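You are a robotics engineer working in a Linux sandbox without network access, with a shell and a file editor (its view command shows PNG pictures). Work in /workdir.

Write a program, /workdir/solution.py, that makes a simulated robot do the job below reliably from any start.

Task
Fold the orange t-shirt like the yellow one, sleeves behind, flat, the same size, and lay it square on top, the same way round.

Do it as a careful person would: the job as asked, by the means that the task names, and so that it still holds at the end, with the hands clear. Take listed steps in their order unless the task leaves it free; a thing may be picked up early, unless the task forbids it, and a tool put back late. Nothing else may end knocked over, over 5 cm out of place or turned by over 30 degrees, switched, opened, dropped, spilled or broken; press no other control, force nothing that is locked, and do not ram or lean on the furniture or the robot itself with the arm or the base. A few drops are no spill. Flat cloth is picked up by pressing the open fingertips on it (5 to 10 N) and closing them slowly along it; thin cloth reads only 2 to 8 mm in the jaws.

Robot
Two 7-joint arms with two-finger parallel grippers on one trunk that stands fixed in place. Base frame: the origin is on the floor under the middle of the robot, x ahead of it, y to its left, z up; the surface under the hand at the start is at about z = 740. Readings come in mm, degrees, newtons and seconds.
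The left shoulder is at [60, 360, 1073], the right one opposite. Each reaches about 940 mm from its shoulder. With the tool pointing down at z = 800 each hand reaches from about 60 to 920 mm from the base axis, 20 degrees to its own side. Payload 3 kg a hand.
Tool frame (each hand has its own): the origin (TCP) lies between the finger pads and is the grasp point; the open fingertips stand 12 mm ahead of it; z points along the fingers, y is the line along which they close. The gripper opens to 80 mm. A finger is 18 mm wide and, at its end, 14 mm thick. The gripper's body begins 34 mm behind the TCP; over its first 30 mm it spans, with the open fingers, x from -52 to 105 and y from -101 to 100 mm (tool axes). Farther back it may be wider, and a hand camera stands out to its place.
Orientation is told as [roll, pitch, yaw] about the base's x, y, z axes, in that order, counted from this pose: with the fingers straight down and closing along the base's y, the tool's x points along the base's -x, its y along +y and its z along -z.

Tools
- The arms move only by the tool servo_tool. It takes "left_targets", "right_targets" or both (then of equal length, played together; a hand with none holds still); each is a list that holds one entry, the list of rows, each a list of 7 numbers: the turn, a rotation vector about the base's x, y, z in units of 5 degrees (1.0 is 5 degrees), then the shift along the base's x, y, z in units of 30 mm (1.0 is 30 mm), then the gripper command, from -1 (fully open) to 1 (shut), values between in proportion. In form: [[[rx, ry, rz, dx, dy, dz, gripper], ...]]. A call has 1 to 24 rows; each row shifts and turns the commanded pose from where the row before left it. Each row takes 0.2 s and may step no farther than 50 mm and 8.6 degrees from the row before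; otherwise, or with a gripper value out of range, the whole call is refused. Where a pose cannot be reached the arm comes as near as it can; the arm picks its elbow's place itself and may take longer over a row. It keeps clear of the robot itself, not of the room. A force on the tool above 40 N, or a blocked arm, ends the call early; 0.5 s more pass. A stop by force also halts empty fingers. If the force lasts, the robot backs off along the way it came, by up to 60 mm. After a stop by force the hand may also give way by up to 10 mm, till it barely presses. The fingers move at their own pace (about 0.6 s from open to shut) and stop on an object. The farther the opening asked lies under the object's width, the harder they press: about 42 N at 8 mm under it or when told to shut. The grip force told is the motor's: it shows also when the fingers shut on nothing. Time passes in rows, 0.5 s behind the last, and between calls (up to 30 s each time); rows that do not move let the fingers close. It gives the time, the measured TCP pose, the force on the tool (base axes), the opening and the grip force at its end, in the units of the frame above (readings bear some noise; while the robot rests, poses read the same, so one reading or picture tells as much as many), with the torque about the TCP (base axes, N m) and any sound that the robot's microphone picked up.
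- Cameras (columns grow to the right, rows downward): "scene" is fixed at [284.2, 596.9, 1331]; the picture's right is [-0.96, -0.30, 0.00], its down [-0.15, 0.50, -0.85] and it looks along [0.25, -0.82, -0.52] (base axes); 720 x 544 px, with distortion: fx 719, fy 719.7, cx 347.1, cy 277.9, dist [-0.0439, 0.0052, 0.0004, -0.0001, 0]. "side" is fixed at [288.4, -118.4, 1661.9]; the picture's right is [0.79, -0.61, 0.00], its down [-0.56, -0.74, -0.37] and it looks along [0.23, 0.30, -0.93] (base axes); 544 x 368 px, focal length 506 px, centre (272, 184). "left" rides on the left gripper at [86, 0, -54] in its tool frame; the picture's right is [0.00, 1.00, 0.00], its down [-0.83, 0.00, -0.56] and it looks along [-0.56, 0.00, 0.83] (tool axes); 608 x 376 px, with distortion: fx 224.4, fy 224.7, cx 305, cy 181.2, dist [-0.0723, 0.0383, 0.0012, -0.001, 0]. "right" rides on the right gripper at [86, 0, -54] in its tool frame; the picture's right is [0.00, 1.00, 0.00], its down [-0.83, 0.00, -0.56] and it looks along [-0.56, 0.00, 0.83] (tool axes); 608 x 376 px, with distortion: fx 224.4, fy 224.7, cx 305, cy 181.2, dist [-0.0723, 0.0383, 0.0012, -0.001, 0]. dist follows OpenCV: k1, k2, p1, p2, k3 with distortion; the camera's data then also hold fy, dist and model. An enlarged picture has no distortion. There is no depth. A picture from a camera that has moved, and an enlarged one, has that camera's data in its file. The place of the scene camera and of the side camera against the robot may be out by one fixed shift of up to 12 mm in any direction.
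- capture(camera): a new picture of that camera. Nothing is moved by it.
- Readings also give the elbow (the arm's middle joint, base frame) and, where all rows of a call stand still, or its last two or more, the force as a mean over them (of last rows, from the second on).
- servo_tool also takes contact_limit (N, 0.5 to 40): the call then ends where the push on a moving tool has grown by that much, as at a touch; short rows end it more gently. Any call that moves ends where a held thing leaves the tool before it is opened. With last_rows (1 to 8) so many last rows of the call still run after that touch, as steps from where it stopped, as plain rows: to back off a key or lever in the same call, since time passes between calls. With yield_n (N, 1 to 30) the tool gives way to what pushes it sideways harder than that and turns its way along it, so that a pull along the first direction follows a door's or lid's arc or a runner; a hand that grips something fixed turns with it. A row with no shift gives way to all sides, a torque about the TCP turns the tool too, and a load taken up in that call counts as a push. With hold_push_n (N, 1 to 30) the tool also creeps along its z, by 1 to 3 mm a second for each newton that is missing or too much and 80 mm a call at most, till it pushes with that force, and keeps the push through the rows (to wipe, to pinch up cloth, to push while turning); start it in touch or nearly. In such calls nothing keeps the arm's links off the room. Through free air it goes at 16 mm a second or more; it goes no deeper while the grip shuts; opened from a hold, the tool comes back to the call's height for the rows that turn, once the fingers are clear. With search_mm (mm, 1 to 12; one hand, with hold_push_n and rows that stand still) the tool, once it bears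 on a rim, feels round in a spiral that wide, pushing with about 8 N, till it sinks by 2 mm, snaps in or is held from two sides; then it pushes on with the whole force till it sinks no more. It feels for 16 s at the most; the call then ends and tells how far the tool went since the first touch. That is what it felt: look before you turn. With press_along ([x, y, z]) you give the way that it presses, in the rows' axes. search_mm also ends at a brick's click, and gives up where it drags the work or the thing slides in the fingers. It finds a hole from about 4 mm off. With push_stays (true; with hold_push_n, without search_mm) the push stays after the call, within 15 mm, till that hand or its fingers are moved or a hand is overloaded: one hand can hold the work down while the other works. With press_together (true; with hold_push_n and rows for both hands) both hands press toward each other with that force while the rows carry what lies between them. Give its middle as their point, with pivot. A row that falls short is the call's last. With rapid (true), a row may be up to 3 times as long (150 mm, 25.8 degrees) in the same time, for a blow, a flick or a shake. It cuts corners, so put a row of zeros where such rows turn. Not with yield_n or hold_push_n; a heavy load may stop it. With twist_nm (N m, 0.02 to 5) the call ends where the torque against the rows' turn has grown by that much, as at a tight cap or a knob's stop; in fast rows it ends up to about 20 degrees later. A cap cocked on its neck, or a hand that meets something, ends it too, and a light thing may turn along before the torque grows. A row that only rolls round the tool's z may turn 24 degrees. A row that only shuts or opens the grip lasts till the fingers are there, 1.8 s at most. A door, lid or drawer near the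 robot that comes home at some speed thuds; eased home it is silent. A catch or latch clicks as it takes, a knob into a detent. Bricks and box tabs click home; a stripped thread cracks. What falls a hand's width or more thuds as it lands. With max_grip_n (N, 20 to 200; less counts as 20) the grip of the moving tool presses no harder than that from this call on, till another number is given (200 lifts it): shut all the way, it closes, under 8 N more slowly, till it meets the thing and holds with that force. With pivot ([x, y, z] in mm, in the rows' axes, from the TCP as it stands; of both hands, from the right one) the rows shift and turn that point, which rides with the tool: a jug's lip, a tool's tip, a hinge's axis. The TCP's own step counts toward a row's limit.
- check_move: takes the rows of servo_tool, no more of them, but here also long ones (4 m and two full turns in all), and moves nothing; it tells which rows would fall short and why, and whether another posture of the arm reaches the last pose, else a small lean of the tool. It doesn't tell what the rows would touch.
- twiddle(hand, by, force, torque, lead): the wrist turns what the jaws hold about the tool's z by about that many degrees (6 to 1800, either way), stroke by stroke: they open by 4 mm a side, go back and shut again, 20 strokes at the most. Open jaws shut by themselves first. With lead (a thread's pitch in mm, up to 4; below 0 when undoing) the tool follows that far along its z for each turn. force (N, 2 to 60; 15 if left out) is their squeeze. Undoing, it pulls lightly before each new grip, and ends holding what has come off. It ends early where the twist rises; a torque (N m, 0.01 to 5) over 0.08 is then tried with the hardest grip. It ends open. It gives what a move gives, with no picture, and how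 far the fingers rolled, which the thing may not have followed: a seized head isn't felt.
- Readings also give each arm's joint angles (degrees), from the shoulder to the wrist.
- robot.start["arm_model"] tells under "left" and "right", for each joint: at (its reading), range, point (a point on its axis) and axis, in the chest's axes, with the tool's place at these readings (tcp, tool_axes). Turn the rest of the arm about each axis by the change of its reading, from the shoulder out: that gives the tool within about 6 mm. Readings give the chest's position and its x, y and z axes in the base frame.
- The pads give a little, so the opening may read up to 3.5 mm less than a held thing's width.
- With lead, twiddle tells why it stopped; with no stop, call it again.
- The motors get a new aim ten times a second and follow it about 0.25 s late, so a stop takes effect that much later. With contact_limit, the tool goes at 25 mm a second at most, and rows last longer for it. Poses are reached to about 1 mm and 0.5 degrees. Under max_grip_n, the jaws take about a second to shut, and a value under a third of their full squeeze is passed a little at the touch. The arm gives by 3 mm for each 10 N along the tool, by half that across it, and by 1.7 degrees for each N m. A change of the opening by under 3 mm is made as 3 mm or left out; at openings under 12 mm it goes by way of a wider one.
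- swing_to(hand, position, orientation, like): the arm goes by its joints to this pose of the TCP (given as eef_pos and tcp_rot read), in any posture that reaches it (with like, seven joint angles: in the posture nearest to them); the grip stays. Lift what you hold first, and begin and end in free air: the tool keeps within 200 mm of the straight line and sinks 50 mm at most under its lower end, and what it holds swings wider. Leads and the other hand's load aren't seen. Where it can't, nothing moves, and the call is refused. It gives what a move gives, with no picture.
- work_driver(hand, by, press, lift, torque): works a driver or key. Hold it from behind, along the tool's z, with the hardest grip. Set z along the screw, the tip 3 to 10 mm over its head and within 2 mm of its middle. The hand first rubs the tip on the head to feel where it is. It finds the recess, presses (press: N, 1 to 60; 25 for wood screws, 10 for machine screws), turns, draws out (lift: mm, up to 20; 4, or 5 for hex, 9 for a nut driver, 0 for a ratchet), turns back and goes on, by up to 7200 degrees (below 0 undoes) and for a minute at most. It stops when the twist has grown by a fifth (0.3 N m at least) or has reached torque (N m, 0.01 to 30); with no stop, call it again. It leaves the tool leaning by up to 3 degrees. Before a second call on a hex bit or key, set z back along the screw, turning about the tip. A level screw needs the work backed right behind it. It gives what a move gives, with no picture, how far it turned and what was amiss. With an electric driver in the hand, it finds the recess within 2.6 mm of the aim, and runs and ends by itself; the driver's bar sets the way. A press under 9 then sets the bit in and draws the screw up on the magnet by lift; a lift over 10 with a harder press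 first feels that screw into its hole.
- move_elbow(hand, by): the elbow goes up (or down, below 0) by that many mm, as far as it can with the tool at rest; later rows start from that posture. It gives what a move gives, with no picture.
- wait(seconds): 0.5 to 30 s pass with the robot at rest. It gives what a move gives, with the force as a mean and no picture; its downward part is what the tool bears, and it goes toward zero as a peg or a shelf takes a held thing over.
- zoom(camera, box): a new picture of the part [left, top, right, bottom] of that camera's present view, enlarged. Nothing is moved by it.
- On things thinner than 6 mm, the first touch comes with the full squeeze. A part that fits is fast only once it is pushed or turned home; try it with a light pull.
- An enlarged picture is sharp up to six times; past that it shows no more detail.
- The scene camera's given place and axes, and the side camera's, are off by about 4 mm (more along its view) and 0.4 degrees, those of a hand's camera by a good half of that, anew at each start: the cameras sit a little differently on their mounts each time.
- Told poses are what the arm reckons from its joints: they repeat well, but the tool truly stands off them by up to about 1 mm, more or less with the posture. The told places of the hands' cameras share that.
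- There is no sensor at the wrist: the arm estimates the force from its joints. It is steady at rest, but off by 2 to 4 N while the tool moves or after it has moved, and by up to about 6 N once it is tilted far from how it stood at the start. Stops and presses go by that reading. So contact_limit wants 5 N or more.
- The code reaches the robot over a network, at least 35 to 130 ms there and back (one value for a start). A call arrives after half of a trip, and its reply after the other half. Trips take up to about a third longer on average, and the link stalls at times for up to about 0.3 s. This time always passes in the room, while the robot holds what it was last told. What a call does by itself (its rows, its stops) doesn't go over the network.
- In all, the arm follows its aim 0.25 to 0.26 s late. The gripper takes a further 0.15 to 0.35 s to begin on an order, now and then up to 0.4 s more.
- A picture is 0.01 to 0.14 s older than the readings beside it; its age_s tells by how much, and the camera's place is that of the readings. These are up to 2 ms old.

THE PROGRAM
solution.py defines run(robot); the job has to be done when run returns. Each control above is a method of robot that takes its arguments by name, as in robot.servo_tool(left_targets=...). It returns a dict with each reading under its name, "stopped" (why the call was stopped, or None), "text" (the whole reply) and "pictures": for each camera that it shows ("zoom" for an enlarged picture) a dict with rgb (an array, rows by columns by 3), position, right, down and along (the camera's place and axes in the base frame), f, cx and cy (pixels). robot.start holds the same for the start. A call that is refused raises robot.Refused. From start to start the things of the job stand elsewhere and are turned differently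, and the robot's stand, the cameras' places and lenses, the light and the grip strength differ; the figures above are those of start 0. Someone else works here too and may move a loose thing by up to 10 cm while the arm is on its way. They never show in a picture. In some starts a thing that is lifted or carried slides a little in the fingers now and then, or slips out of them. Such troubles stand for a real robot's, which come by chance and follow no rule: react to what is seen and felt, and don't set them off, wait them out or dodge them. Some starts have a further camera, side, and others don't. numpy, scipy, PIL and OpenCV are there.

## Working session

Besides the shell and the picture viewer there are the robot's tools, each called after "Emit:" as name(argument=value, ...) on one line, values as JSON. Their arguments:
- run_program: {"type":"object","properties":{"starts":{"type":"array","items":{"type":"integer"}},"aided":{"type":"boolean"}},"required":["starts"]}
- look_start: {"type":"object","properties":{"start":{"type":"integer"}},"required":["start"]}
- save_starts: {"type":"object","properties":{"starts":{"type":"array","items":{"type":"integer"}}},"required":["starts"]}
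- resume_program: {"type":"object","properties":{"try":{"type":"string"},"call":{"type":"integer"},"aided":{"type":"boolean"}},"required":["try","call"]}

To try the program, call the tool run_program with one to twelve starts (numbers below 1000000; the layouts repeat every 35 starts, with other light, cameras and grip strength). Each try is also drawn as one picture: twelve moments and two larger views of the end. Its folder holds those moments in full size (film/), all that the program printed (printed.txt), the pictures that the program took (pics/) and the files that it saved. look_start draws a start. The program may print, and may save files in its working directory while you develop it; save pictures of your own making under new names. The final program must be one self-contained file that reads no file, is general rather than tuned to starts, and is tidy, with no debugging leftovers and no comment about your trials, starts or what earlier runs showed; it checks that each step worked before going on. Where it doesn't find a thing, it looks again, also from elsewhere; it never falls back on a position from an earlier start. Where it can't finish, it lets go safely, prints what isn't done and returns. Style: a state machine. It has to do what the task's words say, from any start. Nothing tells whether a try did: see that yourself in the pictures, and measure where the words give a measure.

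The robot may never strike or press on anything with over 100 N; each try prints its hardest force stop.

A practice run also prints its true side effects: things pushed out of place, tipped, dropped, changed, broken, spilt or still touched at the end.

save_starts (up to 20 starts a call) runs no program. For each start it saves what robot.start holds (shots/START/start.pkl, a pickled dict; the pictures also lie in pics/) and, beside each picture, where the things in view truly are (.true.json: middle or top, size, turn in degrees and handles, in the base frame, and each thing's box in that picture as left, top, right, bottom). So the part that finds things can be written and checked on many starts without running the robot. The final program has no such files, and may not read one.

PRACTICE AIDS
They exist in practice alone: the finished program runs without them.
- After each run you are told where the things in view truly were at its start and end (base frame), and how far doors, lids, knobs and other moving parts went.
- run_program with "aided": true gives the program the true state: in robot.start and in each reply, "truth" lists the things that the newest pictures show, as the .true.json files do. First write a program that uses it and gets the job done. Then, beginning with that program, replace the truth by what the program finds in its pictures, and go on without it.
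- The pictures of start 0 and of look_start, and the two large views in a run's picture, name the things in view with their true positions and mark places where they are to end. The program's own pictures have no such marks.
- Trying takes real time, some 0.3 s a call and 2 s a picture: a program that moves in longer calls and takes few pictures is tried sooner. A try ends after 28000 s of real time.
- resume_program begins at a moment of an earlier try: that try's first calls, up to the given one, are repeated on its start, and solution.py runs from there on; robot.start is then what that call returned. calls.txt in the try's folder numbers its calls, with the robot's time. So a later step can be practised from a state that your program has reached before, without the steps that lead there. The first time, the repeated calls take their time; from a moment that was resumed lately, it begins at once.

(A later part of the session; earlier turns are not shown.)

View /workdir/tmp/a.png

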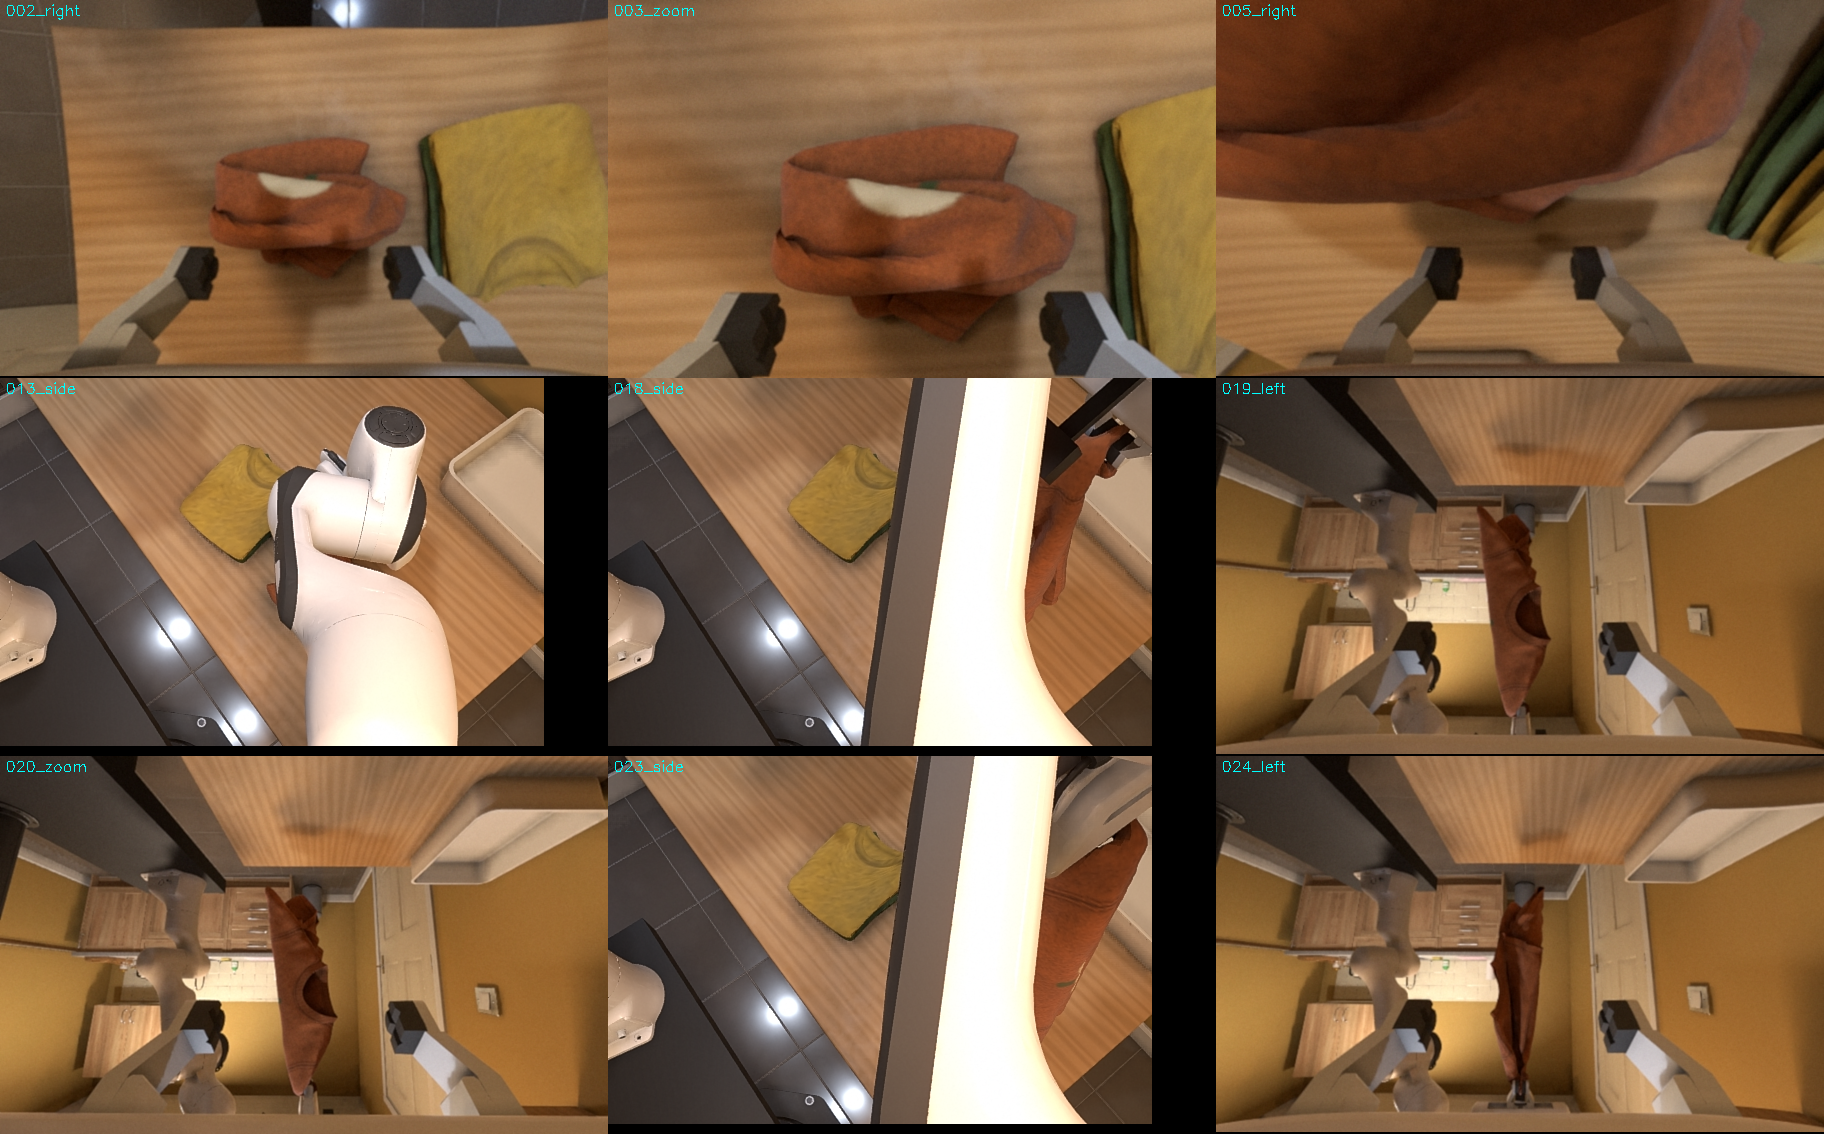

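```bash
cd /workdir; cat > tmp/lib1.py <<'E'
import time, json, pickle, os, re
import numpy as np
from scipy.spatial.transform import Rotation as Rot, Slerp
HANDS=('left','right')
def rot(r=0,p=0,y=0): return Rot.from_euler('xyz',[r,p,y],degrees=True)
def V(*a): return np.array(a,float)
def gcmd(w): return float(np.clip(1-w/40,-1,1))
class B:
    def __init__(s,robot):
        s.r=robot; s.last=robot.start; s.t0=time.time(); s.T=None
        s.g={h:(gcmd(robot.start[h+'_width']) if robot.start[h+'_width']>20 else 1.0) for h in HANDS}
        s.p={}; s.R={}
        for h in HANDS: s.sync(h)
        s.note(robot.start)
    def note(s,r):
        for t in r.get('truth',[]) or []:
            if 'orange' in t['name']: s.T=t
            if 'yellow' in t['name']: s.Y=t
    def sync(s,h): s.p[h]=s.pos(h); s.R[h]=s.ori(h)
    def pos(s,h): return np.array(s.last[h+'_eef_pos'],float)
    def ori(s,h): return rot(*s.last[h+'_tcp_rot'])
    def log(s,tag=''):
        l=s.last
        print(f"[{tag}] t={l['t']} real={time.time()-s.t0:.0f} stop={(l['stopped'] or '')[:60]}",*[f"\n    {h} {l[h+'_eef_pos']} {l[h+'_tcp_rot']} F{l[h+'_ft_force']} w{l[h+'_width']} gf{l[h+'_gripper_force']}" for h in HANDS])
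        if s.T: print('    own',np.array(s.T['own_corners'],int).tolist(),'neck',s.T['neck'],'open',s.T['lies_open'],'top',s.T['top_z'])
    def go(s,*ways,**kw):
        """ways: dicts with left/right=(p,R,g) (None keeps), step, n"""
        hands=[h for h in HANDS if any(h in w for w in ways)]
        rows={h:[] for h in hands}
        for w in ways:
            n=w.get('n',1); d={}
            for h in hands:
                p,R,g=(list(w.get(h,()))+[None]*3)[:3]
                p=s.p[h] if p is None else np.array(p,float); R=s.R[h] if R is None else R; g=s.g[h] if g is None else g
                dp=p-s.p[h]; dr=(R*s.R[h].inv()).as_rotvec(degrees=True)
                d[h]=(dp,dr,s.g[h],g); s.p[h]=p; s.R[h]=R; s.g[h]=g
                n=max(n,int(np.ceil(np.linalg.norm(dp)/w.get('step',48))),int(np.ceil(np.linalg.norm(dr)/w.get('astep',8.4))))
            for h,(dp,dr,g0,g1) in d.items():
                rows[h]+=[[*map(float,dr/n/5),*map(float,dp/n/30),float(g0+(g1-g0)*(k+1)/n)] for k in range(n)]
        N=len(rows[hands[0]])
        for k in range(0,N,24):
            s.last=s.r.servo_tool(**{h+'_targets':[v[k:k+24]] for h,v in rows.items()},**kw)
            s.note(s.last)
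            if s.last['stopped']:
                for h in hands: s.sync(h)
                break
        if 'hold_push_n' in kw:
            for h in hands: s.sync(h)
        return s.last
    def cap(s,c):
        r=s.r.capture(camera=c); s.note(r)
        return r['pictures'][c]
    def zoom(s,c,box):
        return s.r.zoom(camera=c,box=[int(x) for x in box])['pictures']['zoom']
    def own(s): return np.array(s.T['own_corners'],float)
E
cat tmp/lib1.py > solution.py; cat >> solution.py <<'E'
def run(robot):
    b=B(robot); print(os.getcwd(), __file__)
    try: var=int(re.search(r'start(\d+)',os.getcwd()+__file__).group(1))//35
    except Exception: var=int(robot.start['left_eef_pos'][0]*10)
    print('var',var)
    T=b.T
    c=np.array(T['centre']); q=np.array(T['corners']); 
    p=q[np.argmax(q[:,0])]
    d=(c-p)[:2]; d/=np.linalg.norm(d)
    g=p[:2]+d*20
    b.go(dict(left=([550,330,1100],rot(0,-40,-90)),right=([*g,830],rot(0,0,0),gcmd(50))),dict(right=([*g,762],))); b.log('over')
    b.go(dict(right=([*g,751],)))
    b.log('down')
    b.go(dict(right=(None,None,1),n=[3,5,8][var%3]),dict(right=(),n=2)); b.log('grip')
    b.go(dict(right=([*g,900],)),dict(right=([560,-100,1420],rot(0,0,90)),left=([560,250,1020],rot(0,-60,-90))),dict(right=(),n=5)); b.log('lift')
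    b.cap('left'); b.zoom('left',[200,30,410,160]); b.log('seen')
    k=3 if var%4<3 else 0
    t=b.own()[k]+V(0,0,20)
    R=rot(0,-70,-90); z=R.apply([0,0,-1])
    b.go(dict(left=(t-z*110,R))); b.cap('left'); b.log('pre')
    t=b.own()[k]+V(0,0,20)
    b.go(dict(left=(t+z*5,R),step=30),dict(left=(),n=1)); b.cap('left'); b.log('at')
    b.go(dict(left=(None,None,1)),dict(left=(),n=2)); b.cap('left'); b.log('gripped')
    b.go(dict(left=([560,100,1150],rot(0,0,-90)),right=([560,-280,1150],)),dict(right=(),n=3)); b.cap('scene'); b.cap('side'); b.cap('left'); b.log('both')
    for w in (400,420,440):
        b.go(dict(left=([420,-90+w/2,1150],),right=([420,-90-w/2,1150],))); b.cap('side'); b.log(f'w{w}')
    w=410
    b.go(dict(left=([400,-90+w/2,1120],),right=([400,-90-w/2,1120],)),
         dict(left=([780,-90+w/2,775],),right=([780,-90-w/2,775],),step=35)); b.cap('side'); b.cap('scene'); b.log('laid')
    b.go(dict(left=(None,None,gcmd(40)),right=(None,None,gcmd(40))),dict(left=([780,140,900],),right=([780,-320,900],)),
         dict(left=([550,400,1100],rot(0,0,0),-1),right=([650,-90,1100],rot(0,34,0),-1))); b.cap('right'); b.zoom('right',[130,60,480,300]); b.cap('side'); b.log('end')
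E
```

```text
(no output)
```

Emit:
run_program(starts=[4,39,74,109,144,179,214,249], aided=true)

```text
start 4: the program ran to its end; ended at 37 s after 29 calls; force stops 0; side effects: none; picture: runs/006_start4/film.png
truly, at the start (base frame, mm): orange t-shirt middle [546.0, -100.0, 768.0], its own corners (two of the hem, then the upper outer ends) [[538.0, -57.0, 742.0], [543.0, -127.0, 741.0], [605.0, -62.0, 751.0], [557.0, -21.0, 741.0]], the middle of its top edge [566.0, -37.0, 754.0], 19% lying open; folded yellow t-shirt middle [559.0, 317.0, 771.0], turned -82.0 degrees; folded green t-shirt middle [572.0, 316.0, 750.0], turned -85.0 degrees
truly, at the end (base frame, mm): orange t-shirt middle [680.0, -133.0, 748.0], its own corners (two of the hem, then the upper outer ends) [[461.0, 4.0, 749.0], [508.0, -292.0, 747.0], [767.0, -313.0, 753.0], [775.0, 108.0, 745.0]], the middle of its top edge [795.0, -113.0, 742.0], 75% lying open; folded yellow t-shirt middle [559.0, 317.0, 771.0], turned -82.0 degrees; folded green t-shirt middle [572.0, 316.0, 750.0], turned -85.0 degrees
2, -0.4] w80.0 gf0.0 
    right [561.1, -99.0, 1404.7] [0.0, -0.3, 87.5] F[-0.5, 0.3, -0.9] w6.7 gf4.1
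    own [[588, -198, 956], [576, -67, 1101], [560, -106, 1390], [523, -223, 971]] neck [521.0, -98.0, 1181.0] open 0.13 top 1412.0
[gripped] t=20.7 real=192 stop= 
    left [527.1, -199.8, 981.5] [-0.4, -70.1, -89.5] F[-2.0, 1.3, 0.1] w2.1 gf31.9 
    right [561.1, -98.8, 1404.8] [0.0, -0.3, 87.5] F[-1.0, 0.4, -0.3] w6.7 gf4.1
    own [[580, -182, 950], [578, -67, 1101], [560, -106, 1390], [527, -221, 972]] neck [521.0, -98.0, 1182.0] open 0.12 top 1413.0
[both] t=24.0 real=235 stop= 
    left [560.6, 100.1, 1148.9] [-0.1, 0.0, -89.9] F[-0.9, 0.0, -0.2] w2.1 gf31.8 
    right [560.8, -279.0, 1134.8] [0.0, -0.3, 87.5] F[-0.2, 1.1, -0.3] w6.9 gf3.9
    own [[567, 19, 804], [563, -279, 827], [560, -286, 1120], [561, 102, 1126]] neck [590.0, -109.0, 1047.0] open 0.16 top 1159.0
[w400] t=26.2 real=253 stop= 
    left [421.2, 109.6, 1148.9] [-0.1, 0.1, -89.9] F[-1.3, -0.8, -0.2] w2.1 gf32.6 
    right [421.9, -289.1, 1133.8] [0.1, -0.1, 87.5] F[-0.7, 1.9, -0.6] w6.9 gf3.8
    own [[472, 19, 812], [453, -277, 828], [421, -296, 1119], [421, 111, 1126]] neck [458.0, -109.0, 1065.0] open 0.21 top 1159.0
[w420] t=27.1 real=263 stop= 
    left [421.2, 119.4, 1149.4] [0.0, 0.1, -89.9] F[-1.4, -1.8, -0.5] w2.1 gf31.7 
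    right [421.9, -299.0, 1134.1] [0.0, -0.1, 87.5] F[-0.7, 1.6, -1.2] w6.9 gf4.2
    own [[449, 19, 816], [441, -275, 831], [421, -306, 1119], [421, 121, 1127]] neck [463.0, -111.0, 1090.0] open 0.18 top 1161.0
[w440] t=28.0 real=272 stop= 
    left [421.3, 128.6, 1148.5] [-0.1, 0.0, -89.9] F[-1.3, -2.3, -0.9] w2.1 gf31.9 
    right [422.3, -308.8, 1134.1] [0.1, -0.2, 87.5] F[0.5, 2.3, -0.5] w6.7 gf4.2
    own [[423, 21, 819], [431, -273, 832], [422, -313, 1117], [421, 130, 1126]] neck [457.0, -111.0, 1104.0] open 0.16 top 1157.0
[laid] t=31.9 real=313 stop= 
    left [780.3, 114.7, 774.1] [-0.1, -0.1, -89.9] F[-1.1, -0.3, -0.1] w2.1 gf32.4 
    right [781.4, -294.8, 760.7] [0.2, 0.0, 87.5] F[-1.6, 0.5, 3.2] w6.9 gf4.9
    own [[460, 4, 749], [508, -292, 747], [781, -300, 745], [781, 116, 751]] neck [792.0, -110.0, 742.0] open 0.73 top 788.0
[end] t=37.1 real=348 stop= 
    left [549.8, 399.4, 1099.0] [-0.1, -0.1, 0.3] F[0.0, -1.0, 0.0] w80.0 gf0.1 
    right [652.0, -88.2, 1085.0] [-2.0, 33.6, -3.3] F[0.4, -0.2, -0.1] w79.8 gf0.1
    own [[461, 4, 749], [508, -292, 747], [767, -313, 753], [775, 108, 745]] neck [795.0, -113.0, 742.0] open 0.75 top 780.0

start 39: the program ran to its end; ended at 40 s after 29 calls; force stops 0; side effects: none; picture: runs/006_start39/film.png
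truly, at the start (base frame, mm): orange t-shirt middle [546.0, -100.0, 768.0], its own corners (two of the hem, then the upper outer ends) [[538.0, -57.0, 742.0], [543.0, -127.0, 741.0], [605.0, -62.0, 751.0], [557.0, -21.0, 741.0]], the middle of its top edge [566.0, -37.0, 754.0], 19% lying open; folded yellow t-shirt middle [559.0, 317.0, 771.0], turned -82.0 degrees; folded green t-shirt middle [572.0, 316.0, 750.0], turned -85.0 degrees
truly, at the end (base frame, mm): orange t-shirt middle [687.0, -135.0, 747.0], its own corners (two of the hem, then the upper outer ends) [[470.0, 3.0, 747.0], [506.0, -308.0, 742.0], [773.0, -316.0, 760.0], [768.0, 116.0, 750.0]], the middle of its top edge [808.0, -124.0, 742.0], 73% lying open; folded yellow t-shirt middle [559.0, 317.0, 771.0], turned -82.0 degrees; folded green t-shirt middle [572.0, 316.0, 750.0], turned -85.0 degrees
w80.0 gf0.0 
    right [560.3, -100.7, 1406.5] [-0.1, -0.3, 87.9] F[0.2, 1.3, -0.4] w5.1 gf36.5
    own [[590, -198, 959], [585, -74, 1106], [560, -109, 1393], [529, -217, 977]] neck [522.0, -98.0, 1190.0] open 0.12 top 1416.0
[gripped] t=22.9 real=241 stop= 
    left [531.4, -201.5, 989.3] [-0.3, -70.1, -89.8] F[0.6, 0.7, -3.2] w2.3 gf35.6 
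    right [560.3, -100.4, 1406.5] [-0.1, -0.3, 87.9] F[0.2, 1.3, -0.4] w5.1 gf35.9
    own [[593, -186, 953], [587, -74, 1107], [560, -109, 1393], [530, -216, 977]] neck [522.0, -98.0, 1190.0] open 0.12 top 1416.0
[both] t=26.2 real=293 stop= 
    left [559.4, 99.4, 1148.3] [0.0, -0.1, -90.1] F[-0.6, -0.1, -0.7] w2.3 gf35.9 
    right [559.6, -280.6, 1136.6] [-0.1, -0.3, 87.9] F[-0.4, 0.7, -1.2] w5.1 gf36.1
    own [[566, 15, 810], [584, -286, 831], [559, -289, 1124], [559, 105, 1130]] neck [586.0, -117.0, 1078.0] open 0.16 top 1166.0
[w400] t=28.5 real=315 stop= 
    left [419.4, 109.1, 1148.3] [0.0, -0.1, -90.1] F[-0.5, -1.3, 0.5] w2.3 gf36.0 
    right [421.3, -290.5, 1135.9] [-0.1, -0.3, 87.9] F[-0.5, 0.4, 1.1] w5.1 gf35.8
    own [[459, 18, 818], [458, -282, 832], [421, -299, 1123], [419, 115, 1131]] neck [462.0, -115.0, 1103.0] open 0.18 top 1166.0
[w420] t=29.4 real=324 stop= 
    left [419.5, 119.1, 1148.5] [-0.1, -0.1, -90.1] F[0.4, -2.2, -0.7] w2.3 gf36.4 
    right [421.1, -299.9, 1136.0] [-0.1, -0.4, 87.9] F[0.3, 0.6, -1.9] w5.1 gf35.8
    own [[450, 20, 823], [450, -279, 835], [421, -308, 1123], [418, 125, 1131]] neck [458.0, -115.0, 1123.0] open 0.17 top 1167.0
[w440] t=30.3 real=333 stop= 
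    left [419.4, 129.2, 1148.5] [0.0, -0.2, -90.2] F[-1.3, -4.6, 0.3] w2.3 gf35.9 
    right [421.3, -309.9, 1135.9] [-0.1, -0.4, 87.8] F[0.9, 3.4, -1.2] w5.1 gf35.7
    own [[430, 20, 829], [442, -276, 838], [421, -318, 1123], [419, 135, 1131]] neck [455.0, -116.0, 1141.0] open 0.16 top 1173.0
[laid] t=34.5 real=383 stop= 
    left [779.0, 114.6, 774.0] [-0.1, -0.1, -90.1] F[-0.9, 0.2, -1.6] w2.3 gf35.7 
    right [781.2, -296.2, 762.3] [-0.1, -0.2, 87.9] F[-0.2, 0.3, 3.8] w5.3 gf35.5
    own [[469, 2, 748], [507, -308, 742], [781, -304, 751], [778, 120, 756]] neck [804.0, -116.0, 742.0] open 0.73 top 792.0
[end] t=39.8 real=413 stop= 
    left [548.4, 399.9, 1099.3] [0.2, 0.0, 0.2] F[-1.0, -1.4, 0.9] w80.0 gf0.0 
    right [650.8, -89.7, 1087.9] [-1.6, 33.7, -2.7] F[0.4, 1.2, -0.6] w80.0 gf0.0
    own [[470, 3, 747], [506, -308, 742], [773, -316, 760], [768, 116, 750]] neck [808.0, -124.0, 742.0] open 0.73 top 782.0

start 74: the program ran to its end; ended at 40 s after 29 calls; force stops 0; side effects: none; picture: runs/006_start74/film.png
truly, at the start (base frame, mm): orange t-shirt middle [546.0, -100.0, 768.0], its own corners (two of the hem, then the upper outer ends) [[538.0, -57.0, 742.0], [543.0, -127.0, 741.0], [605.0, -62.0, 751.0], [557.0, -21.0, 741.0]], the middle of its top edge [566.0, -37.0, 754.0], 19% lying open; folded yellow t-shirt middle [559.0, 317.0, 771.0], turned -82.0 degrees; folded green t-shirt middle [572.0, 316.0, 750.0], turned -85.0 degrees
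truly, at the end (base frame, mm): orange t-shirt middle [683.0, -133.0, 746.0], its own corners (two of the hem, then the upper outer ends) [[467.0, 6.0, 747.0], [503.0, -308.0, 744.0], [777.0, -311.0, 757.0], [776.0, 113.0, 745.0]], the middle of its top edge [694.0, -104.0, 746.0], 72% lying open; folded yellow t-shirt middle [559.0, 317.0, 771.0], turned -82.0 degrees; folded green t-shirt middle [572.0, 316.0, 750.0], turned -85.0 degrees
0.0] F[-2.6, -1.7, 1.4] w80.0 gf0.1 
    right [561.2, -99.0, 1404.4] [0.2, -0.3, 87.3] F[0.4, -0.3, -0.2] w6.7 gf6.2
    own [[608, -170, 949], [577, -67, 1102], [560, -107, 1393], [543, -226, 973]] neck [525.0, -94.0, 1179.0] open 0.12 top 1412.0
[gripped] t=23.2 real=265 stop= 
    left [521.8, -201.2, 985.6] [-0.1, -70.1, -90.0] F[-2.9, -1.4, 1.1] w2.0 gf41.6 
    right [561.1, -98.9, 1404.4] [0.2, -0.3, 87.3] F[0.3, -0.3, -0.2] w6.7 gf6.7
    own [[607, -171, 949], [581, -66, 1102], [560, -107, 1392], [521, -222, 973]] neck [524.0, -94.0, 1181.0] open 0.12 top 1412.0
[both] t=26.5 real=320 stop= 
    left [559.7, 100.2, 1150.3] [0.0, -0.2, -89.8] F[-0.4, -0.4, 0.5] w2.0 gf42.1 
    right [561.1, -279.0, 1134.0] [0.0, 0.1, 87.4] F[0.3, 0.2, 0.9] w6.7 gf7.2
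    own [[566, 17, 805], [559, -287, 825], [561, -287, 1122], [559, 105, 1126]] neck [502.0, -105.0, 1053.0] open 0.2 top 1160.0
[w400] t=28.6 real=342 stop= 
    left [420.7, 109.6, 1149.4] [0.0, -0.2, -89.8] F[-0.1, 0.0, -0.5] w2.0 gf42.2 
    right [422.0, -288.6, 1134.2] [0.1, 0.1, 87.4] F[-0.2, 1.0, 0.4] w6.7 gf6.9
    own [[468, 17, 813], [465, -286, 828], [422, -297, 1123], [420, 114, 1125]] neck [363.0, -105.0, 1067.0] open 0.27 top 1159.0
[w420] t=29.4 real=350 stop= 
    left [420.6, 119.8, 1150.0] [0.1, -0.2, -89.8] F[0.1, -0.9, -0.1] w2.0 gf41.9 
    right [421.8, -298.9, 1133.8] [0.0, 0.0, 87.4] F[1.1, 3.3, 0.2] w6.7 gf6.6
    own [[430, 20, 817], [440, -282, 829], [421, -307, 1122], [420, 124, 1126]] neck [366.0, -104.0, 1078.0] open 0.2 top 1160.0
[w440] t=30.2 real=360 stop= 
    left [421.0, 129.6, 1149.4] [0.1, -0.2, -89.8] F[-0.4, -1.7, -0.7] w2.0 gf42.2 
    right [422.5, -308.3, 1134.0] [0.1, 0.0, 87.4] F[-0.6, 4.6, -0.1] w6.7 gf6.8
    own [[421, 21, 824], [437, -278, 833], [422, -316, 1122], [420, 134, 1125]] neck [363.0, -102.0, 1093.0] open 0.19 top 1159.0
[laid] t=34.0 real=404 stop= 
    left [781.4, 114.9, 777.0] [0.1, -0.1, -90.0] F[-1.1, 0.7, 1.0] w2.0 gf41.7 
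    right [782.1, -293.7, 760.9] [0.3, 0.1, 87.5] F[-1.0, -0.1, 3.3] w7.0 gf7.5
    own [[465, 6, 748], [503, -308, 744], [782, -302, 750], [780, 120, 752]] neck [696.0, -105.0, 749.0] open 0.7 top 788.0
[end] t=39.5 real=428 stop= 
    left [549.5, 398.9, 1100.2] [0.2, -0.1, 0.0] F[0.5, 0.9, 0.9] w80.0 gf0.1 
    right [651.6, -88.7, 1084.2] [-1.8, 33.9, -3.2] F[-1.0, 0.2, -1.8] w79.8 gf0.0
    own [[467, 6, 747], [503, -308, 744], [777, -311, 757], [776, 113, 745]] neck [694.0, -104.0, 746.0] open 0.72 top 782.0

start 109: the program ran to its end; ended at 37 s after 29 calls; force stops 0; side effects: none; picture: runs/006_start109/film.png
truly, at the start (base frame, mm): orange t-shirt middle [546.0, -100.0, 768.0], its own corners (two of the hem, then the upper outer ends) [[538.0, -57.0, 742.0], [543.0, -127.0, 741.0], [605.0, -62.0, 751.0], [557.0, -21.0, 741.0]], the middle of its top edge [566.0, -37.0, 754.0], 19% lying open; folded yellow t-shirt middle [559.0, 317.0, 771.0], turned -82.0 degrees; folded green t-shirt middle [572.0, 316.0, 750.0], turned -85.0 degrees
truly, at the end (base frame, mm): orange t-shirt middle [679.0, -128.0, 745.0], its own corners (two of the hem, then the upper outer ends) [[784.0, 140.0, 742.0], [592.0, -96.0, 754.0], [775.0, -304.0, 758.0], [480.0, -16.0, 745.0]], the middle of its top edge [564.0, -258.0, 742.0], 67% lying open; folded yellow t-shirt middle [559.0, 317.0, 771.0], turned -82.0 degrees; folded green t-shirt middle [572.0, 316.0, 750.0], turned -85.0 degrees
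7] F[-0.4, 1.6, -1.6] w80.0 gf0.0 
    right [560.4, -98.6, 1404.7] [0.1, -0.2, 87.5] F[-1.0, 1.0, -0.7] w6.6 gf6.4
    own [[595, -74, 944], [561, -46, 1107], [560, -107, 1391], [535, -192, 966]] neck [516.0, -67.0, 1185.0] open 0.11 top 1413.0
[gripped] t=21.2 real=211 stop= 
    left [594.7, -78.5, 961.5] [-0.4, -70.0, -89.6] F[-0.4, 1.5, -1.6] w2.3 gf43.3 
    right [560.5, -98.5, 1404.7] [0.1, -0.2, 87.5] F[-1.0, 1.0, -0.7] w6.6 gf6.3
    own [[595, -78, 940], [564, -44, 1108], [560, -107, 1391], [532, -188, 966]] neck [517.0, -65.0, 1186.0] open 0.11 top 1413.0
[both] t=24.5 real=251 stop= 
    left [560.3, 100.5, 1150.2] [0.1, -0.3, -89.9] F[-1.3, -0.6, -1.2] w2.3 gf42.9 
    right [560.5, -278.5, 1134.8] [0.0, -0.1, 87.5] F[0.2, 0.4, -0.1] w6.6 gf6.8
    own [[560, 120, 1143], [531, -73, 936], [560, -287, 1121], [566, -3, 827]] neck [510.0, -234.0, 918.0] open 0.2 top 1166.0
[w400] t=26.0 real=266 stop= 
    left [418.8, 110.0, 1150.6] [0.1, -0.3, -89.9] F[-1.6, 0.2, -1.1] w2.3 gf43.1 
    right [419.9, -288.2, 1135.4] [-0.2, -0.1, 87.5] F[0.9, -0.6, 0.2] w6.6 gf6.8
    own [[419, 130, 1144], [382, -80, 946], [420, -297, 1122], [363, -4, 838]] neck [357.0, -241.0, 922.0] open 0.25 top 1165.0
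[w420] t=26.8 real=275 stop= 
    left [420.4, 119.5, 1149.9] [-0.2, 0.1, -90.0] F[-1.5, -1.3, -2.7] w2.3 gf42.9 
    right [420.8, -298.4, 1134.4] [0.0, -0.2, 87.5] F[0.3, 1.5, -0.4] w6.6 gf5.9
    own [[420, 140, 1143], [382, -79, 956], [420, -306, 1121], [397, -5, 837]] neck [368.0, -244.0, 921.0] open 0.2 top 1163.0
[w440] t=27.7 real=285 stop= 
    left [419.9, 130.1, 1150.3] [-0.1, 0.1, -89.9] F[-0.7, -1.4, -1.6] w2.3 gf43.3 
    right [420.6, -307.9, 1134.4] [0.0, -0.2, 87.5] F[1.2, 1.5, -0.6] w6.6 gf6.5
    own [[420, 150, 1144], [398, -79, 964], [420, -316, 1121], [437, -4, 844]] neck [394.0, -244.0, 919.0] open 0.16 top 1163.0
[laid] t=31.6 real=333 stop= 
    left [779.6, 114.8, 774.4] [-0.2, 0.1, -90.0] F[-2.0, -0.3, -2.0] w2.3 gf43.3 
    right [779.8, -292.6, 760.3] [0.1, 0.0, 87.5] F[-0.4, 0.8, 3.6] w6.6 gf6.8
    own [[780, 134, 768], [592, -96, 754], [779, -301, 749], [480, -16, 745]] neck [566.0, -258.0, 744.0] open 0.65 top 790.0
[end] t=36.7 real=366 stop= 
    left [549.0, 400.0, 1100.9] [0.0, 0.2, -0.1] F[-2.3, -0.2, -1.1] w80.0 gf0.0 
    right [650.0, -87.9, 1085.7] [-1.7, 33.9, -3.1] F[0.4, 0.3, 1.2] w79.6 gf0.1
    own [[784, 140, 742], [592, -96, 754], [775, -304, 758], [480, -16, 745]] neck [564.0, -258.0, 742.0] open 0.67 top 783.0

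start 144: the program ran to its end; ended at 39 s after 29 calls; force stops 0; side effects: none; picture: runs/006_start144/film.png
truly, at the start (base frame, mm): orange t-shirt middle [546.0, -100.0, 768.0], its own corners (two of the hem, then the upper outer ends) [[538.0, -57.0, 742.0], [543.0, -127.0, 741.0], [605.0, -62.0, 751.0], [557.0, -21.0, 741.0]], the middle of its top edge [566.0, -37.0, 754.0], 19% lying open; folded yellow t-shirt middle [559.0, 317.0, 771.0], turned -82.0 degrees; folded green t-shirt middle [572.0, 316.0, 750.0], turned -85.0 degrees
truly, at the end (base frame, mm): orange t-shirt middle [687.0, -133.0, 748.0], its own corners (two of the hem, then the upper outer ends) [[469.0, 5.0, 751.0], [503.0, -304.0, 742.0], [774.0, -315.0, 764.0], [778.0, 111.0, 750.0]], the middle of its top edge [803.0, -115.0, 742.0], 74% lying open; folded yellow t-shirt middle [559.0, 317.0, 771.0], turned -82.0 degrees; folded green t-shirt middle [572.0, 316.0, 750.0], turned -85.0 degrees
 0.3, 0.7] w80.0 gf0.1 
    right [560.6, -99.2, 1405.4] [0.0, -0.2, 87.5] F[0.6, 0.0, -2.2] w5.0 gf38.9
    own [[614, -154, 947], [586, -72, 1101], [560, -106, 1391], [532, -217, 975]] neck [519.0, -86.0, 1185.0] open 0.13 top 1413.0
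[gripped] t=22.1 real=227 stop= 
    left [515.8, -191.2, 988.9] [0.1, -69.9, -90.0] F[2.5, 0.1, 0.6] w2.2 gf39.2 
    right [560.6, -99.1, 1405.2] [0.0, -0.2, 87.5] F[0.0, 0.2, -1.9] w5.0 gf38.8
    own [[615, -153, 946], [585, -70, 1101], [560, -106, 1391], [518, -214, 974]] neck [520.0, -85.0, 1185.0] open 0.12 top 1413.0
[both] t=25.6 real=274 stop= 
    left [559.9, 99.9, 1150.4] [0.0, -0.1, -90.1] F[1.5, -0.7, 1.5] w2.2 gf39.0 
    right [560.2, -279.3, 1135.1] [0.1, -0.2, 87.5] F[-2.2, 0.7, -1.2] w5.0 gf39.4
    own [[567, 17, 805], [575, -286, 825], [560, -286, 1121], [561, 108, 1124]] neck [589.0, -110.0, 1054.0] open 0.16 top 1157.0
[w400] t=27.1 real=289 stop= 
    left [420.1, 109.5, 1149.7] [0.0, -0.1, -90.2] F[0.4, -1.6, -0.5] w2.2 gf39.0 
    right [420.2, -289.6, 1134.5] [0.1, -0.2, 87.5] F[-1.2, 3.2, -1.3] w5.0 gf39.0
    own [[354, 13, 818], [375, -286, 832], [419, -295, 1121], [418, 117, 1123]] neck [469.0, -112.0, 1086.0] open 0.26 top 1157.0
[w420] t=28.0 real=301 stop= 
    left [418.9, 119.8, 1150.3] [0.0, -0.2, -90.1] F[0.7, -3.9, -0.9] w2.2 gf39.3 
    right [420.1, -298.7, 1135.1] [0.1, -0.2, 87.5] F[-1.8, 4.1, -0.9] w5.0 gf39.0
    own [[418, 18, 818], [426, -282, 830], [420, -305, 1121], [417, 125, 1123]] neck [460.0, -113.0, 1101.0] open 0.16 top 1158.0
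[w440] t=28.9 real=314 stop= 
    left [419.6, 129.4, 1150.8] [0.0, -0.2, -90.1] F[0.1, -5.1, -0.9] w2.2 gf39.0 
    right [420.2, -308.3, 1135.3] [0.1, -0.3, 87.5] F[-1.0, 4.7, 0.0] w5.0 gf39.0
    own [[443, 22, 826], [448, -277, 836], [420, -315, 1121], [416, 134, 1124]] neck [460.0, -111.0, 1138.0] open 0.17 top 1168.0
[laid] t=33.0 real=364 stop= 
    left [779.2, 114.7, 775.7] [-0.1, -0.2, -90.2] F[-0.4, -1.2, 2.1] w2.2 gf39.4 
    right [780.1, -294.0, 762.2] [0.0, -0.1, 87.4] F[-3.0, 2.8, 6.7] w5.0 gf39.1
    own [[467, 4, 751], [503, -304, 742], [780, -300, 748], [774, 122, 754]] neck [798.0, -109.0, 742.0] open 0.73 top 789.0
[end] t=38.8 real=402 stop= 
    left [548.9, 400.2, 1100.4] [0.2, 0.2, -0.1] F[1.0, -1.7, 0.9] w80.0 gf0.0 
    right [650.4, -88.4, 1084.9] [-1.7, 34.0, -3.2] F[-0.3, 0.8, -1.7] w80.0 gf0.0
    own [[469, 5, 751], [503, -304, 742], [774, -315, 764], [778, 111, 750]] neck [803.0, -115.0, 742.0] open 0.74 top 779.0

start 179: the program ran to its end; ended at 42 s after 29 calls; force stops 0; side effects: none; picture: runs/006_start179/film.png
truly, at the start (base frame, mm): orange t-shirt middle [546.0, -100.0, 768.0], its own corners (two of the hem, then the upper outer ends) [[538.0, -57.0, 742.0], [543.0, -127.0, 741.0], [605.0, -62.0, 751.0], [557.0, -21.0, 741.0]], the middle of its top edge [566.0, -37.0, 754.0], 19% lying open; folded yellow t-shirt middle [559.0, 317.0, 771.0], turned -82.0 degrees; folded green t-shirt middle [572.0, 316.0, 750.0], turned -85.0 degrees
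truly, at the end (base frame, mm): orange t-shirt middle [684.0, -127.0, 746.0], its own corners (two of the hem, then the upper outer ends) [[467.0, 8.0, 742.0], [503.0, -311.0, 742.0], [772.0, -298.0, 756.0], [775.0, 119.0, 745.0]], the middle of its top edge [695.0, -101.0, 746.0], 72% lying open; folded yellow t-shirt middle [559.0, 317.0, 771.0], turned -82.0 degrees; folded green t-shirt middle [572.0, 316.0, 750.0], turned -85.0 degrees
1.5, 0.4, 2.1] w80.1 gf0.1 
    right [560.6, -98.5, 1404.5] [0.1, -0.2, 87.5] F[0.3, -0.2, -1.1] w6.5 gf6.8
    own [[595, -196, 952], [590, -72, 1099], [560, -106, 1390], [530, -218, 969]] neck [515.0, -94.0, 1183.0] open 0.13 top 1412.0
[gripped] t=25.2 real=251 stop= 
    left [535.8, -199.0, 980.9] [0.1, -70.1, -90.2] F[-1.5, 0.3, 2.1] w2.3 gf32.1 
    right [560.6, -98.5, 1404.5] [0.1, -0.2, 87.5] F[0.3, -0.2, -1.0] w6.5 gf7.2
    own [[595, -183, 946], [591, -72, 1099], [560, -106, 1390], [535, -215, 969]] neck [514.0, -93.0, 1183.0] open 0.12 top 1412.0
[both] t=28.5 real=301 stop= 
    left [560.1, 99.5, 1148.8] [0.1, -0.3, -89.9] F[-0.3, -1.3, -0.8] w2.3 gf31.7 
    right [560.2, -278.5, 1134.6] [0.1, -0.2, 87.5] F[0.1, 0.0, 0.3] w6.5 gf6.8
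    own [[554, 23, 809], [539, -284, 823], [560, -285, 1121], [560, 106, 1130]] neck [512.0, -104.0, 1052.0] open 0.19 top 1164.0
[w400] t=30.6 real=321 stop= 
    left [421.3, 109.1, 1148.5] [0.0, -0.3, -89.9] F[-1.2, -1.9, 0.3] w2.3 gf31.9 
    right [421.1, -287.2, 1134.2] [0.1, -0.2, 87.5] F[-0.9, 0.4, -0.1] w6.5 gf6.4
    own [[466, 25, 816], [471, -288, 825], [421, -294, 1120], [421, 115, 1130]] neck [367.0, -103.0, 1068.0] open 0.27 top 1164.0
[w420] t=31.4 real=329 stop= 
    left [420.9, 119.3, 1148.2] [0.1, -0.3, -89.9] F[-2.5, -3.9, 0.0] w2.3 gf31.8 
    right [421.1, -298.2, 1134.3] [0.1, -0.3, 87.4] F[-1.0, 1.4, 0.0] w6.5 gf7.5
    own [[427, 25, 820], [439, -286, 826], [421, -305, 1120], [420, 125, 1130]] neck [367.0, -103.0, 1080.0] open 0.2 top 1164.0
[w440] t=32.2 real=337 stop= 
    left [421.0, 128.5, 1148.7] [0.1, -0.2, -90.0] F[-0.9, -4.9, -0.2] w2.3 gf32.1 
    right [421.3, -307.2, 1134.1] [0.1, -0.3, 87.5] F[-0.4, 2.6, -0.3] w6.5 gf7.2
    own [[420, 27, 826], [440, -282, 830], [421, -313, 1120], [420, 135, 1131]] neck [366.0, -101.0, 1092.0] open 0.19 top 1164.0
[laid] t=36.7 real=392 stop= 
    left [779.4, 113.5, 774.0] [0.0, -0.2, -90.0] F[-1.3, -1.1, 0.7] w2.3 gf31.8 
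    right [780.9, -292.9, 761.3] [0.0, -0.1, 87.4] F[-2.0, -0.5, 4.3] w6.5 gf7.4
    own [[467, 8, 742], [503, -311, 742], [780, -300, 747], [779, 120, 756]] neck [697.0, -102.0, 747.0] open 0.71 top 791.0
[end] t=41.6 real=416 stop= 
    left [548.2, 398.6, 1099.7] [0.2, -0.2, 0.1] F[-1.2, -2.2, 0.8] w80.1 gf0.0 
    right [650.7, -87.0, 1085.2] [-1.8, 33.8, -3.2] F[0.0, -1.4, 0.8] w79.6 gf0.0
    own [[467, 8, 742], [503, -311, 742], [772, -298, 756], [775, 119, 745]] neck [695.0, -101.0, 746.0] open 0.72 top 783.0

start 214: the program ran to its end; ended at 39 s after 29 calls; force stops 0; side effects: none; picture: runs/006_start214/film.png
truly, at the start (base frame, mm): orange t-shirt middle [546.0, -100.0, 768.0], its own corners (two of the hem, then the upper outer ends) [[538.0, -57.0, 742.0], [543.0, -127.0, 741.0], [605.0, -62.0, 751.0], [557.0, -21.0, 741.0]], the middle of its top edge [566.0, -37.0, 754.0], 19% lying open; folded yellow t-shirt middle [559.0, 317.0, 771.0], turned -82.0 degrees; folded green t-shirt middle [572.0, 316.0, 750.0], turned -85.0 degrees
truly, at the end (base frame, mm): orange t-shirt middle [677.0, -130.0, 748.0], its own corners (two of the hem, then the upper outer ends) [[455.0, 5.0, 748.0], [499.0, -309.0, 742.0], [764.0, -307.0, 755.0], [771.0, 113.0, 745.0]], the middle of its top edge [797.0, -110.0, 742.0], 75% lying open; folded yellow t-shirt middle [559.0, 317.0, 771.0], turned -82.0 degrees; folded green t-shirt middle [572.0, 316.0, 750.0], turned -85.0 degrees
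 0.9, -2.0] w80.1 gf0.0 
    right [560.5, -99.1, 1404.9] [0.1, -0.2, 87.5] F[0.3, -0.2, -1.3] w7.0 gf4.9
    own [[594, -196, 954], [578, -67, 1102], [560, -106, 1391], [529, -225, 972]] neck [522.0, -101.0, 1182.0] open 0.13 top 1413.0
[gripped] t=21.6 real=212 stop= 
    left [524.3, -203.1, 984.1] [0.3, -69.9, -90.4] F[-1.8, 0.7, -2.2] w2.1 gf33.8 
    right [560.5, -98.8, 1404.8] [0.1, -0.1, 87.5] F[0.7, -0.2, -1.2] w7.0 gf5.0
    own [[594, -182, 950], [578, -68, 1102], [560, -106, 1391], [523, -227, 973]] neck [521.0, -101.0, 1182.0] open 0.12 top 1413.0
[both] t=24.9 real=254 stop= 
    left [559.7, 98.9, 1149.5] [0.1, 0.0, -90.0] F[-1.4, 0.0, -0.2] w2.1 gf33.7 
    right [560.8, -278.7, 1134.8] [0.2, -0.1, 87.6] F[-0.8, 1.3, -1.6] w7.0 gf4.3
    own [[573, 15, 802], [557, -287, 826], [561, -286, 1121], [559, 101, 1123]] neck [582.0, -110.0, 1043.0] open 0.16 top 1157.0
[w400] t=27.1 real=273 stop= 
    left [421.0, 109.3, 1150.0] [0.1, 0.0, -90.0] F[-1.3, 0.4, -0.6] w2.1 gf34.2 
    right [421.9, -288.7, 1134.6] [0.0, -0.2, 87.5] F[0.0, 1.2, -1.0] w7.0 gf4.3
    own [[469, 15, 810], [457, -286, 828], [422, -296, 1121], [420, 111, 1124]] neck [458.0, -109.0, 1064.0] open 0.2 top 1157.0
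[w420] t=28.7 real=286 stop= 
    left [419.7, 119.4, 1149.5] [0.1, 0.0, -90.0] F[-1.3, -1.8, -0.5] w2.1 gf33.8 
    right [420.9, -298.6, 1134.6] [0.0, -0.2, 87.5] F[-0.1, 1.3, -0.4] w7.0 gf4.0
    own [[415, 16, 812], [429, -284, 830], [421, -306, 1121], [419, 121, 1123]] neck [455.0, -111.0, 1085.0] open 0.17 top 1158.0
[w440] t=29.5 real=293 stop= 
    left [419.9, 129.1, 1150.2] [0.1, -0.1, -90.0] F[-1.9, -2.9, -0.7] w2.1 gf34.1 
    right [420.6, -308.8, 1134.4] [0.0, -0.3, 87.5] F[-0.4, 2.4, 0.3] w6.6 gf3.9
    own [[431, 23, 818], [442, -277, 831], [421, -313, 1119], [419, 131, 1124]] neck [460.0, -108.0, 1111.0] open 0.17 top 1159.0
[laid] t=33.5 real=333 stop= 
    left [779.8, 114.3, 774.3] [0.1, -0.1, -89.9] F[-1.0, 0.2, -0.6] w2.1 gf33.9 
    right [780.6, -293.2, 761.3] [0.0, -0.2, 87.5] F[-1.3, -1.4, 4.3] w7.3 gf5.8
    own [[455, 5, 749], [499, -309, 742], [780, -298, 747], [778, 116, 749]] neck [794.0, -108.0, 742.0] open 0.75 top 788.0
[end] t=39.0 real=365 stop= 
    left [549.1, 400.1, 1100.6] [-0.3, -0.1, 0.0] F[0.1, -0.1, -0.9] w80.1 gf0.1 
    right [650.7, -87.7, 1086.1] [-2.0, 33.7, -3.3] F[1.7, -1.9, -1.4] w80.1 gf0.0
    own [[455, 5, 748], [499, -309, 742], [764, -307, 755], [771, 113, 745]] neck [797.0, -110.0, 742.0] open 0.75 top 777.0

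start 249: the program ran to its end; ended at 43 s after 29 calls; force stops 0; side effects: none; picture: runs/006_start249/film.png
truly, at the start (base frame, mm): orange t-shirt middle [546.0, -100.0, 768.0], its own corners (two of the hem, then the upper outer ends) [[538.0, -57.0, 742.0], [543.0, -127.0, 741.0], [605.0, -62.0, 751.0], [557.0, -21.0, 741.0]], the middle of its top edge [566.0, -37.0, 754.0], 19% lying open; folded yellow t-shirt middle [559.0, 317.0, 771.0], turned -82.0 degrees; folded green t-shirt middle [572.0, 316.0, 750.0], turned -85.0 degrees
truly, at the end (base frame, mm): orange t-shirt middle [686.0, -130.0, 745.0], its own corners (two of the hem, then the upper outer ends) [[783.0, 141.0, 742.0], [595.0, -98.0, 753.0], [778.0, -304.0, 758.0], [482.0, -27.0, 745.0]], the middle of its top edge [580.0, -265.0, 743.0], 66% lying open; folded yellow t-shirt middle [559.0, 317.0, 771.0], turned -82.0 degrees; folded green t-shirt middle [572.0, 316.0, 750.0], turned -85.0 degrees
5] F[0.0, 3.5, -1.5] w80.0 gf0.1 
    right [561.0, -99.1, 1404.5] [-0.1, -0.1, 87.4] F[1.8, 0.4, 0.1] w5.0 gf36.9
    own [[608, -88, 945], [584, -50, 1108], [561, -107, 1391], [534, -191, 968]] neck [516.0, -68.0, 1188.0] open 0.11 top 1413.0
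[gripped] t=25.8 real=263 stop= 
    left [608.9, -92.8, 963.3] [0.1, -69.9, -90.4] F[1.0, 2.8, -1.6] w2.5 gf36.7 
    right [560.9, -98.8, 1404.6] [-0.1, -0.1, 87.4] F[1.6, 0.5, 0.3] w5.0 gf36.7
    own [[609, -91, 942], [588, -50, 1108], [561, -107, 1391], [534, -189, 968]] neck [517.0, -66.0, 1188.0] open 0.11 top 1413.0
[both] t=29.3 real=306 stop= 
    left [560.4, 100.3, 1148.8] [0.1, 0.1, -89.8] F[0.2, 1.8, 0.9] w2.5 gf36.9 
    right [560.3, -278.5, 1134.9] [-0.1, -0.1, 87.5] F[0.9, 1.0, -2.3] w5.0 gf37.1
    own [[560, 120, 1143], [534, -76, 934], [560, -287, 1121], [559, -7, 826]] neck [518.0, -242.0, 917.0] open 0.2 top 1164.0
[w400] t=31.4 real=326 stop= 
    left [420.8, 109.9, 1148.3] [-0.1, 0.1, -90.2] F[0.1, -0.1, 0.6] w2.5 gf37.0 
    right [421.5, -288.8, 1134.4] [-0.1, -0.1, 87.5] F[-1.1, 0.8, -1.3] w5.0 gf37.1
    own [[421, 129, 1142], [403, -78, 941], [421, -297, 1121], [418, -8, 829]] neck [384.0, -245.0, 918.0] open 0.18 top 1163.0
[w420] t=32.9 real=340 stop= 
    left [419.9, 119.8, 1149.3] [0.0, 0.1, -90.2] F[-0.9, 0.0, 0.7] w2.5 gf37.7 
    right [421.1, -298.1, 1134.2] [-0.1, -0.1, 87.5] F[-0.9, 1.2, -0.3] w5.0 gf37.4
    own [[420, 139, 1143], [399, -79, 953], [421, -306, 1120], [431, -9, 836]] neck [392.0, -248.0, 919.0] open 0.15 top 1163.0
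[w440] t=33.7 real=348 stop= 
    left [420.5, 130.2, 1148.9] [-0.1, 0.1, -90.2] F[0.3, -1.0, 0.5] w2.5 gf37.5 
    right [420.6, -308.2, 1133.7] [-0.1, -0.2, 87.5] F[-1.0, 1.4, -1.6] w5.0 gf36.5
    own [[420, 150, 1143], [401, -81, 965], [420, -316, 1120], [431, -7, 843]] neck [398.0, -248.0, 921.0] open 0.15 top 1161.0
[laid] t=37.7 real=394 stop= 
    left [778.6, 115.4, 773.7] [0.0, 0.1, -90.2] F[0.0, -0.4, 0.7] w2.5 gf36.8 
    right [780.4, -293.3, 761.9] [-0.2, 0.0, 87.4] F[-0.7, -0.6, 4.5] w5.0 gf36.3
    own [[779, 135, 768], [594, -96, 753], [780, -302, 748], [482, -27, 745]] neck [580.0, -265.0, 743.0] open 0.64 top 789.0
[end] t=42.7 real=416 stop= 
    left [548.3, 400.0, 1099.6] [0.0, -0.3, 0.2] F[-0.5, 0.8, -0.4] w79.6 gf0.0 
    right [650.6, -89.0, 1085.3] [-2.2, 33.7, -3.6] F[-1.0, -1.1, -0.8] w80.0 gf0.1
    own [[783, 141, 742], [595, -98, 753], [778, -304, 758], [482, -27, 745]] neck [580.0, -265.0, 743.0] open 0.66 top 784.0
```

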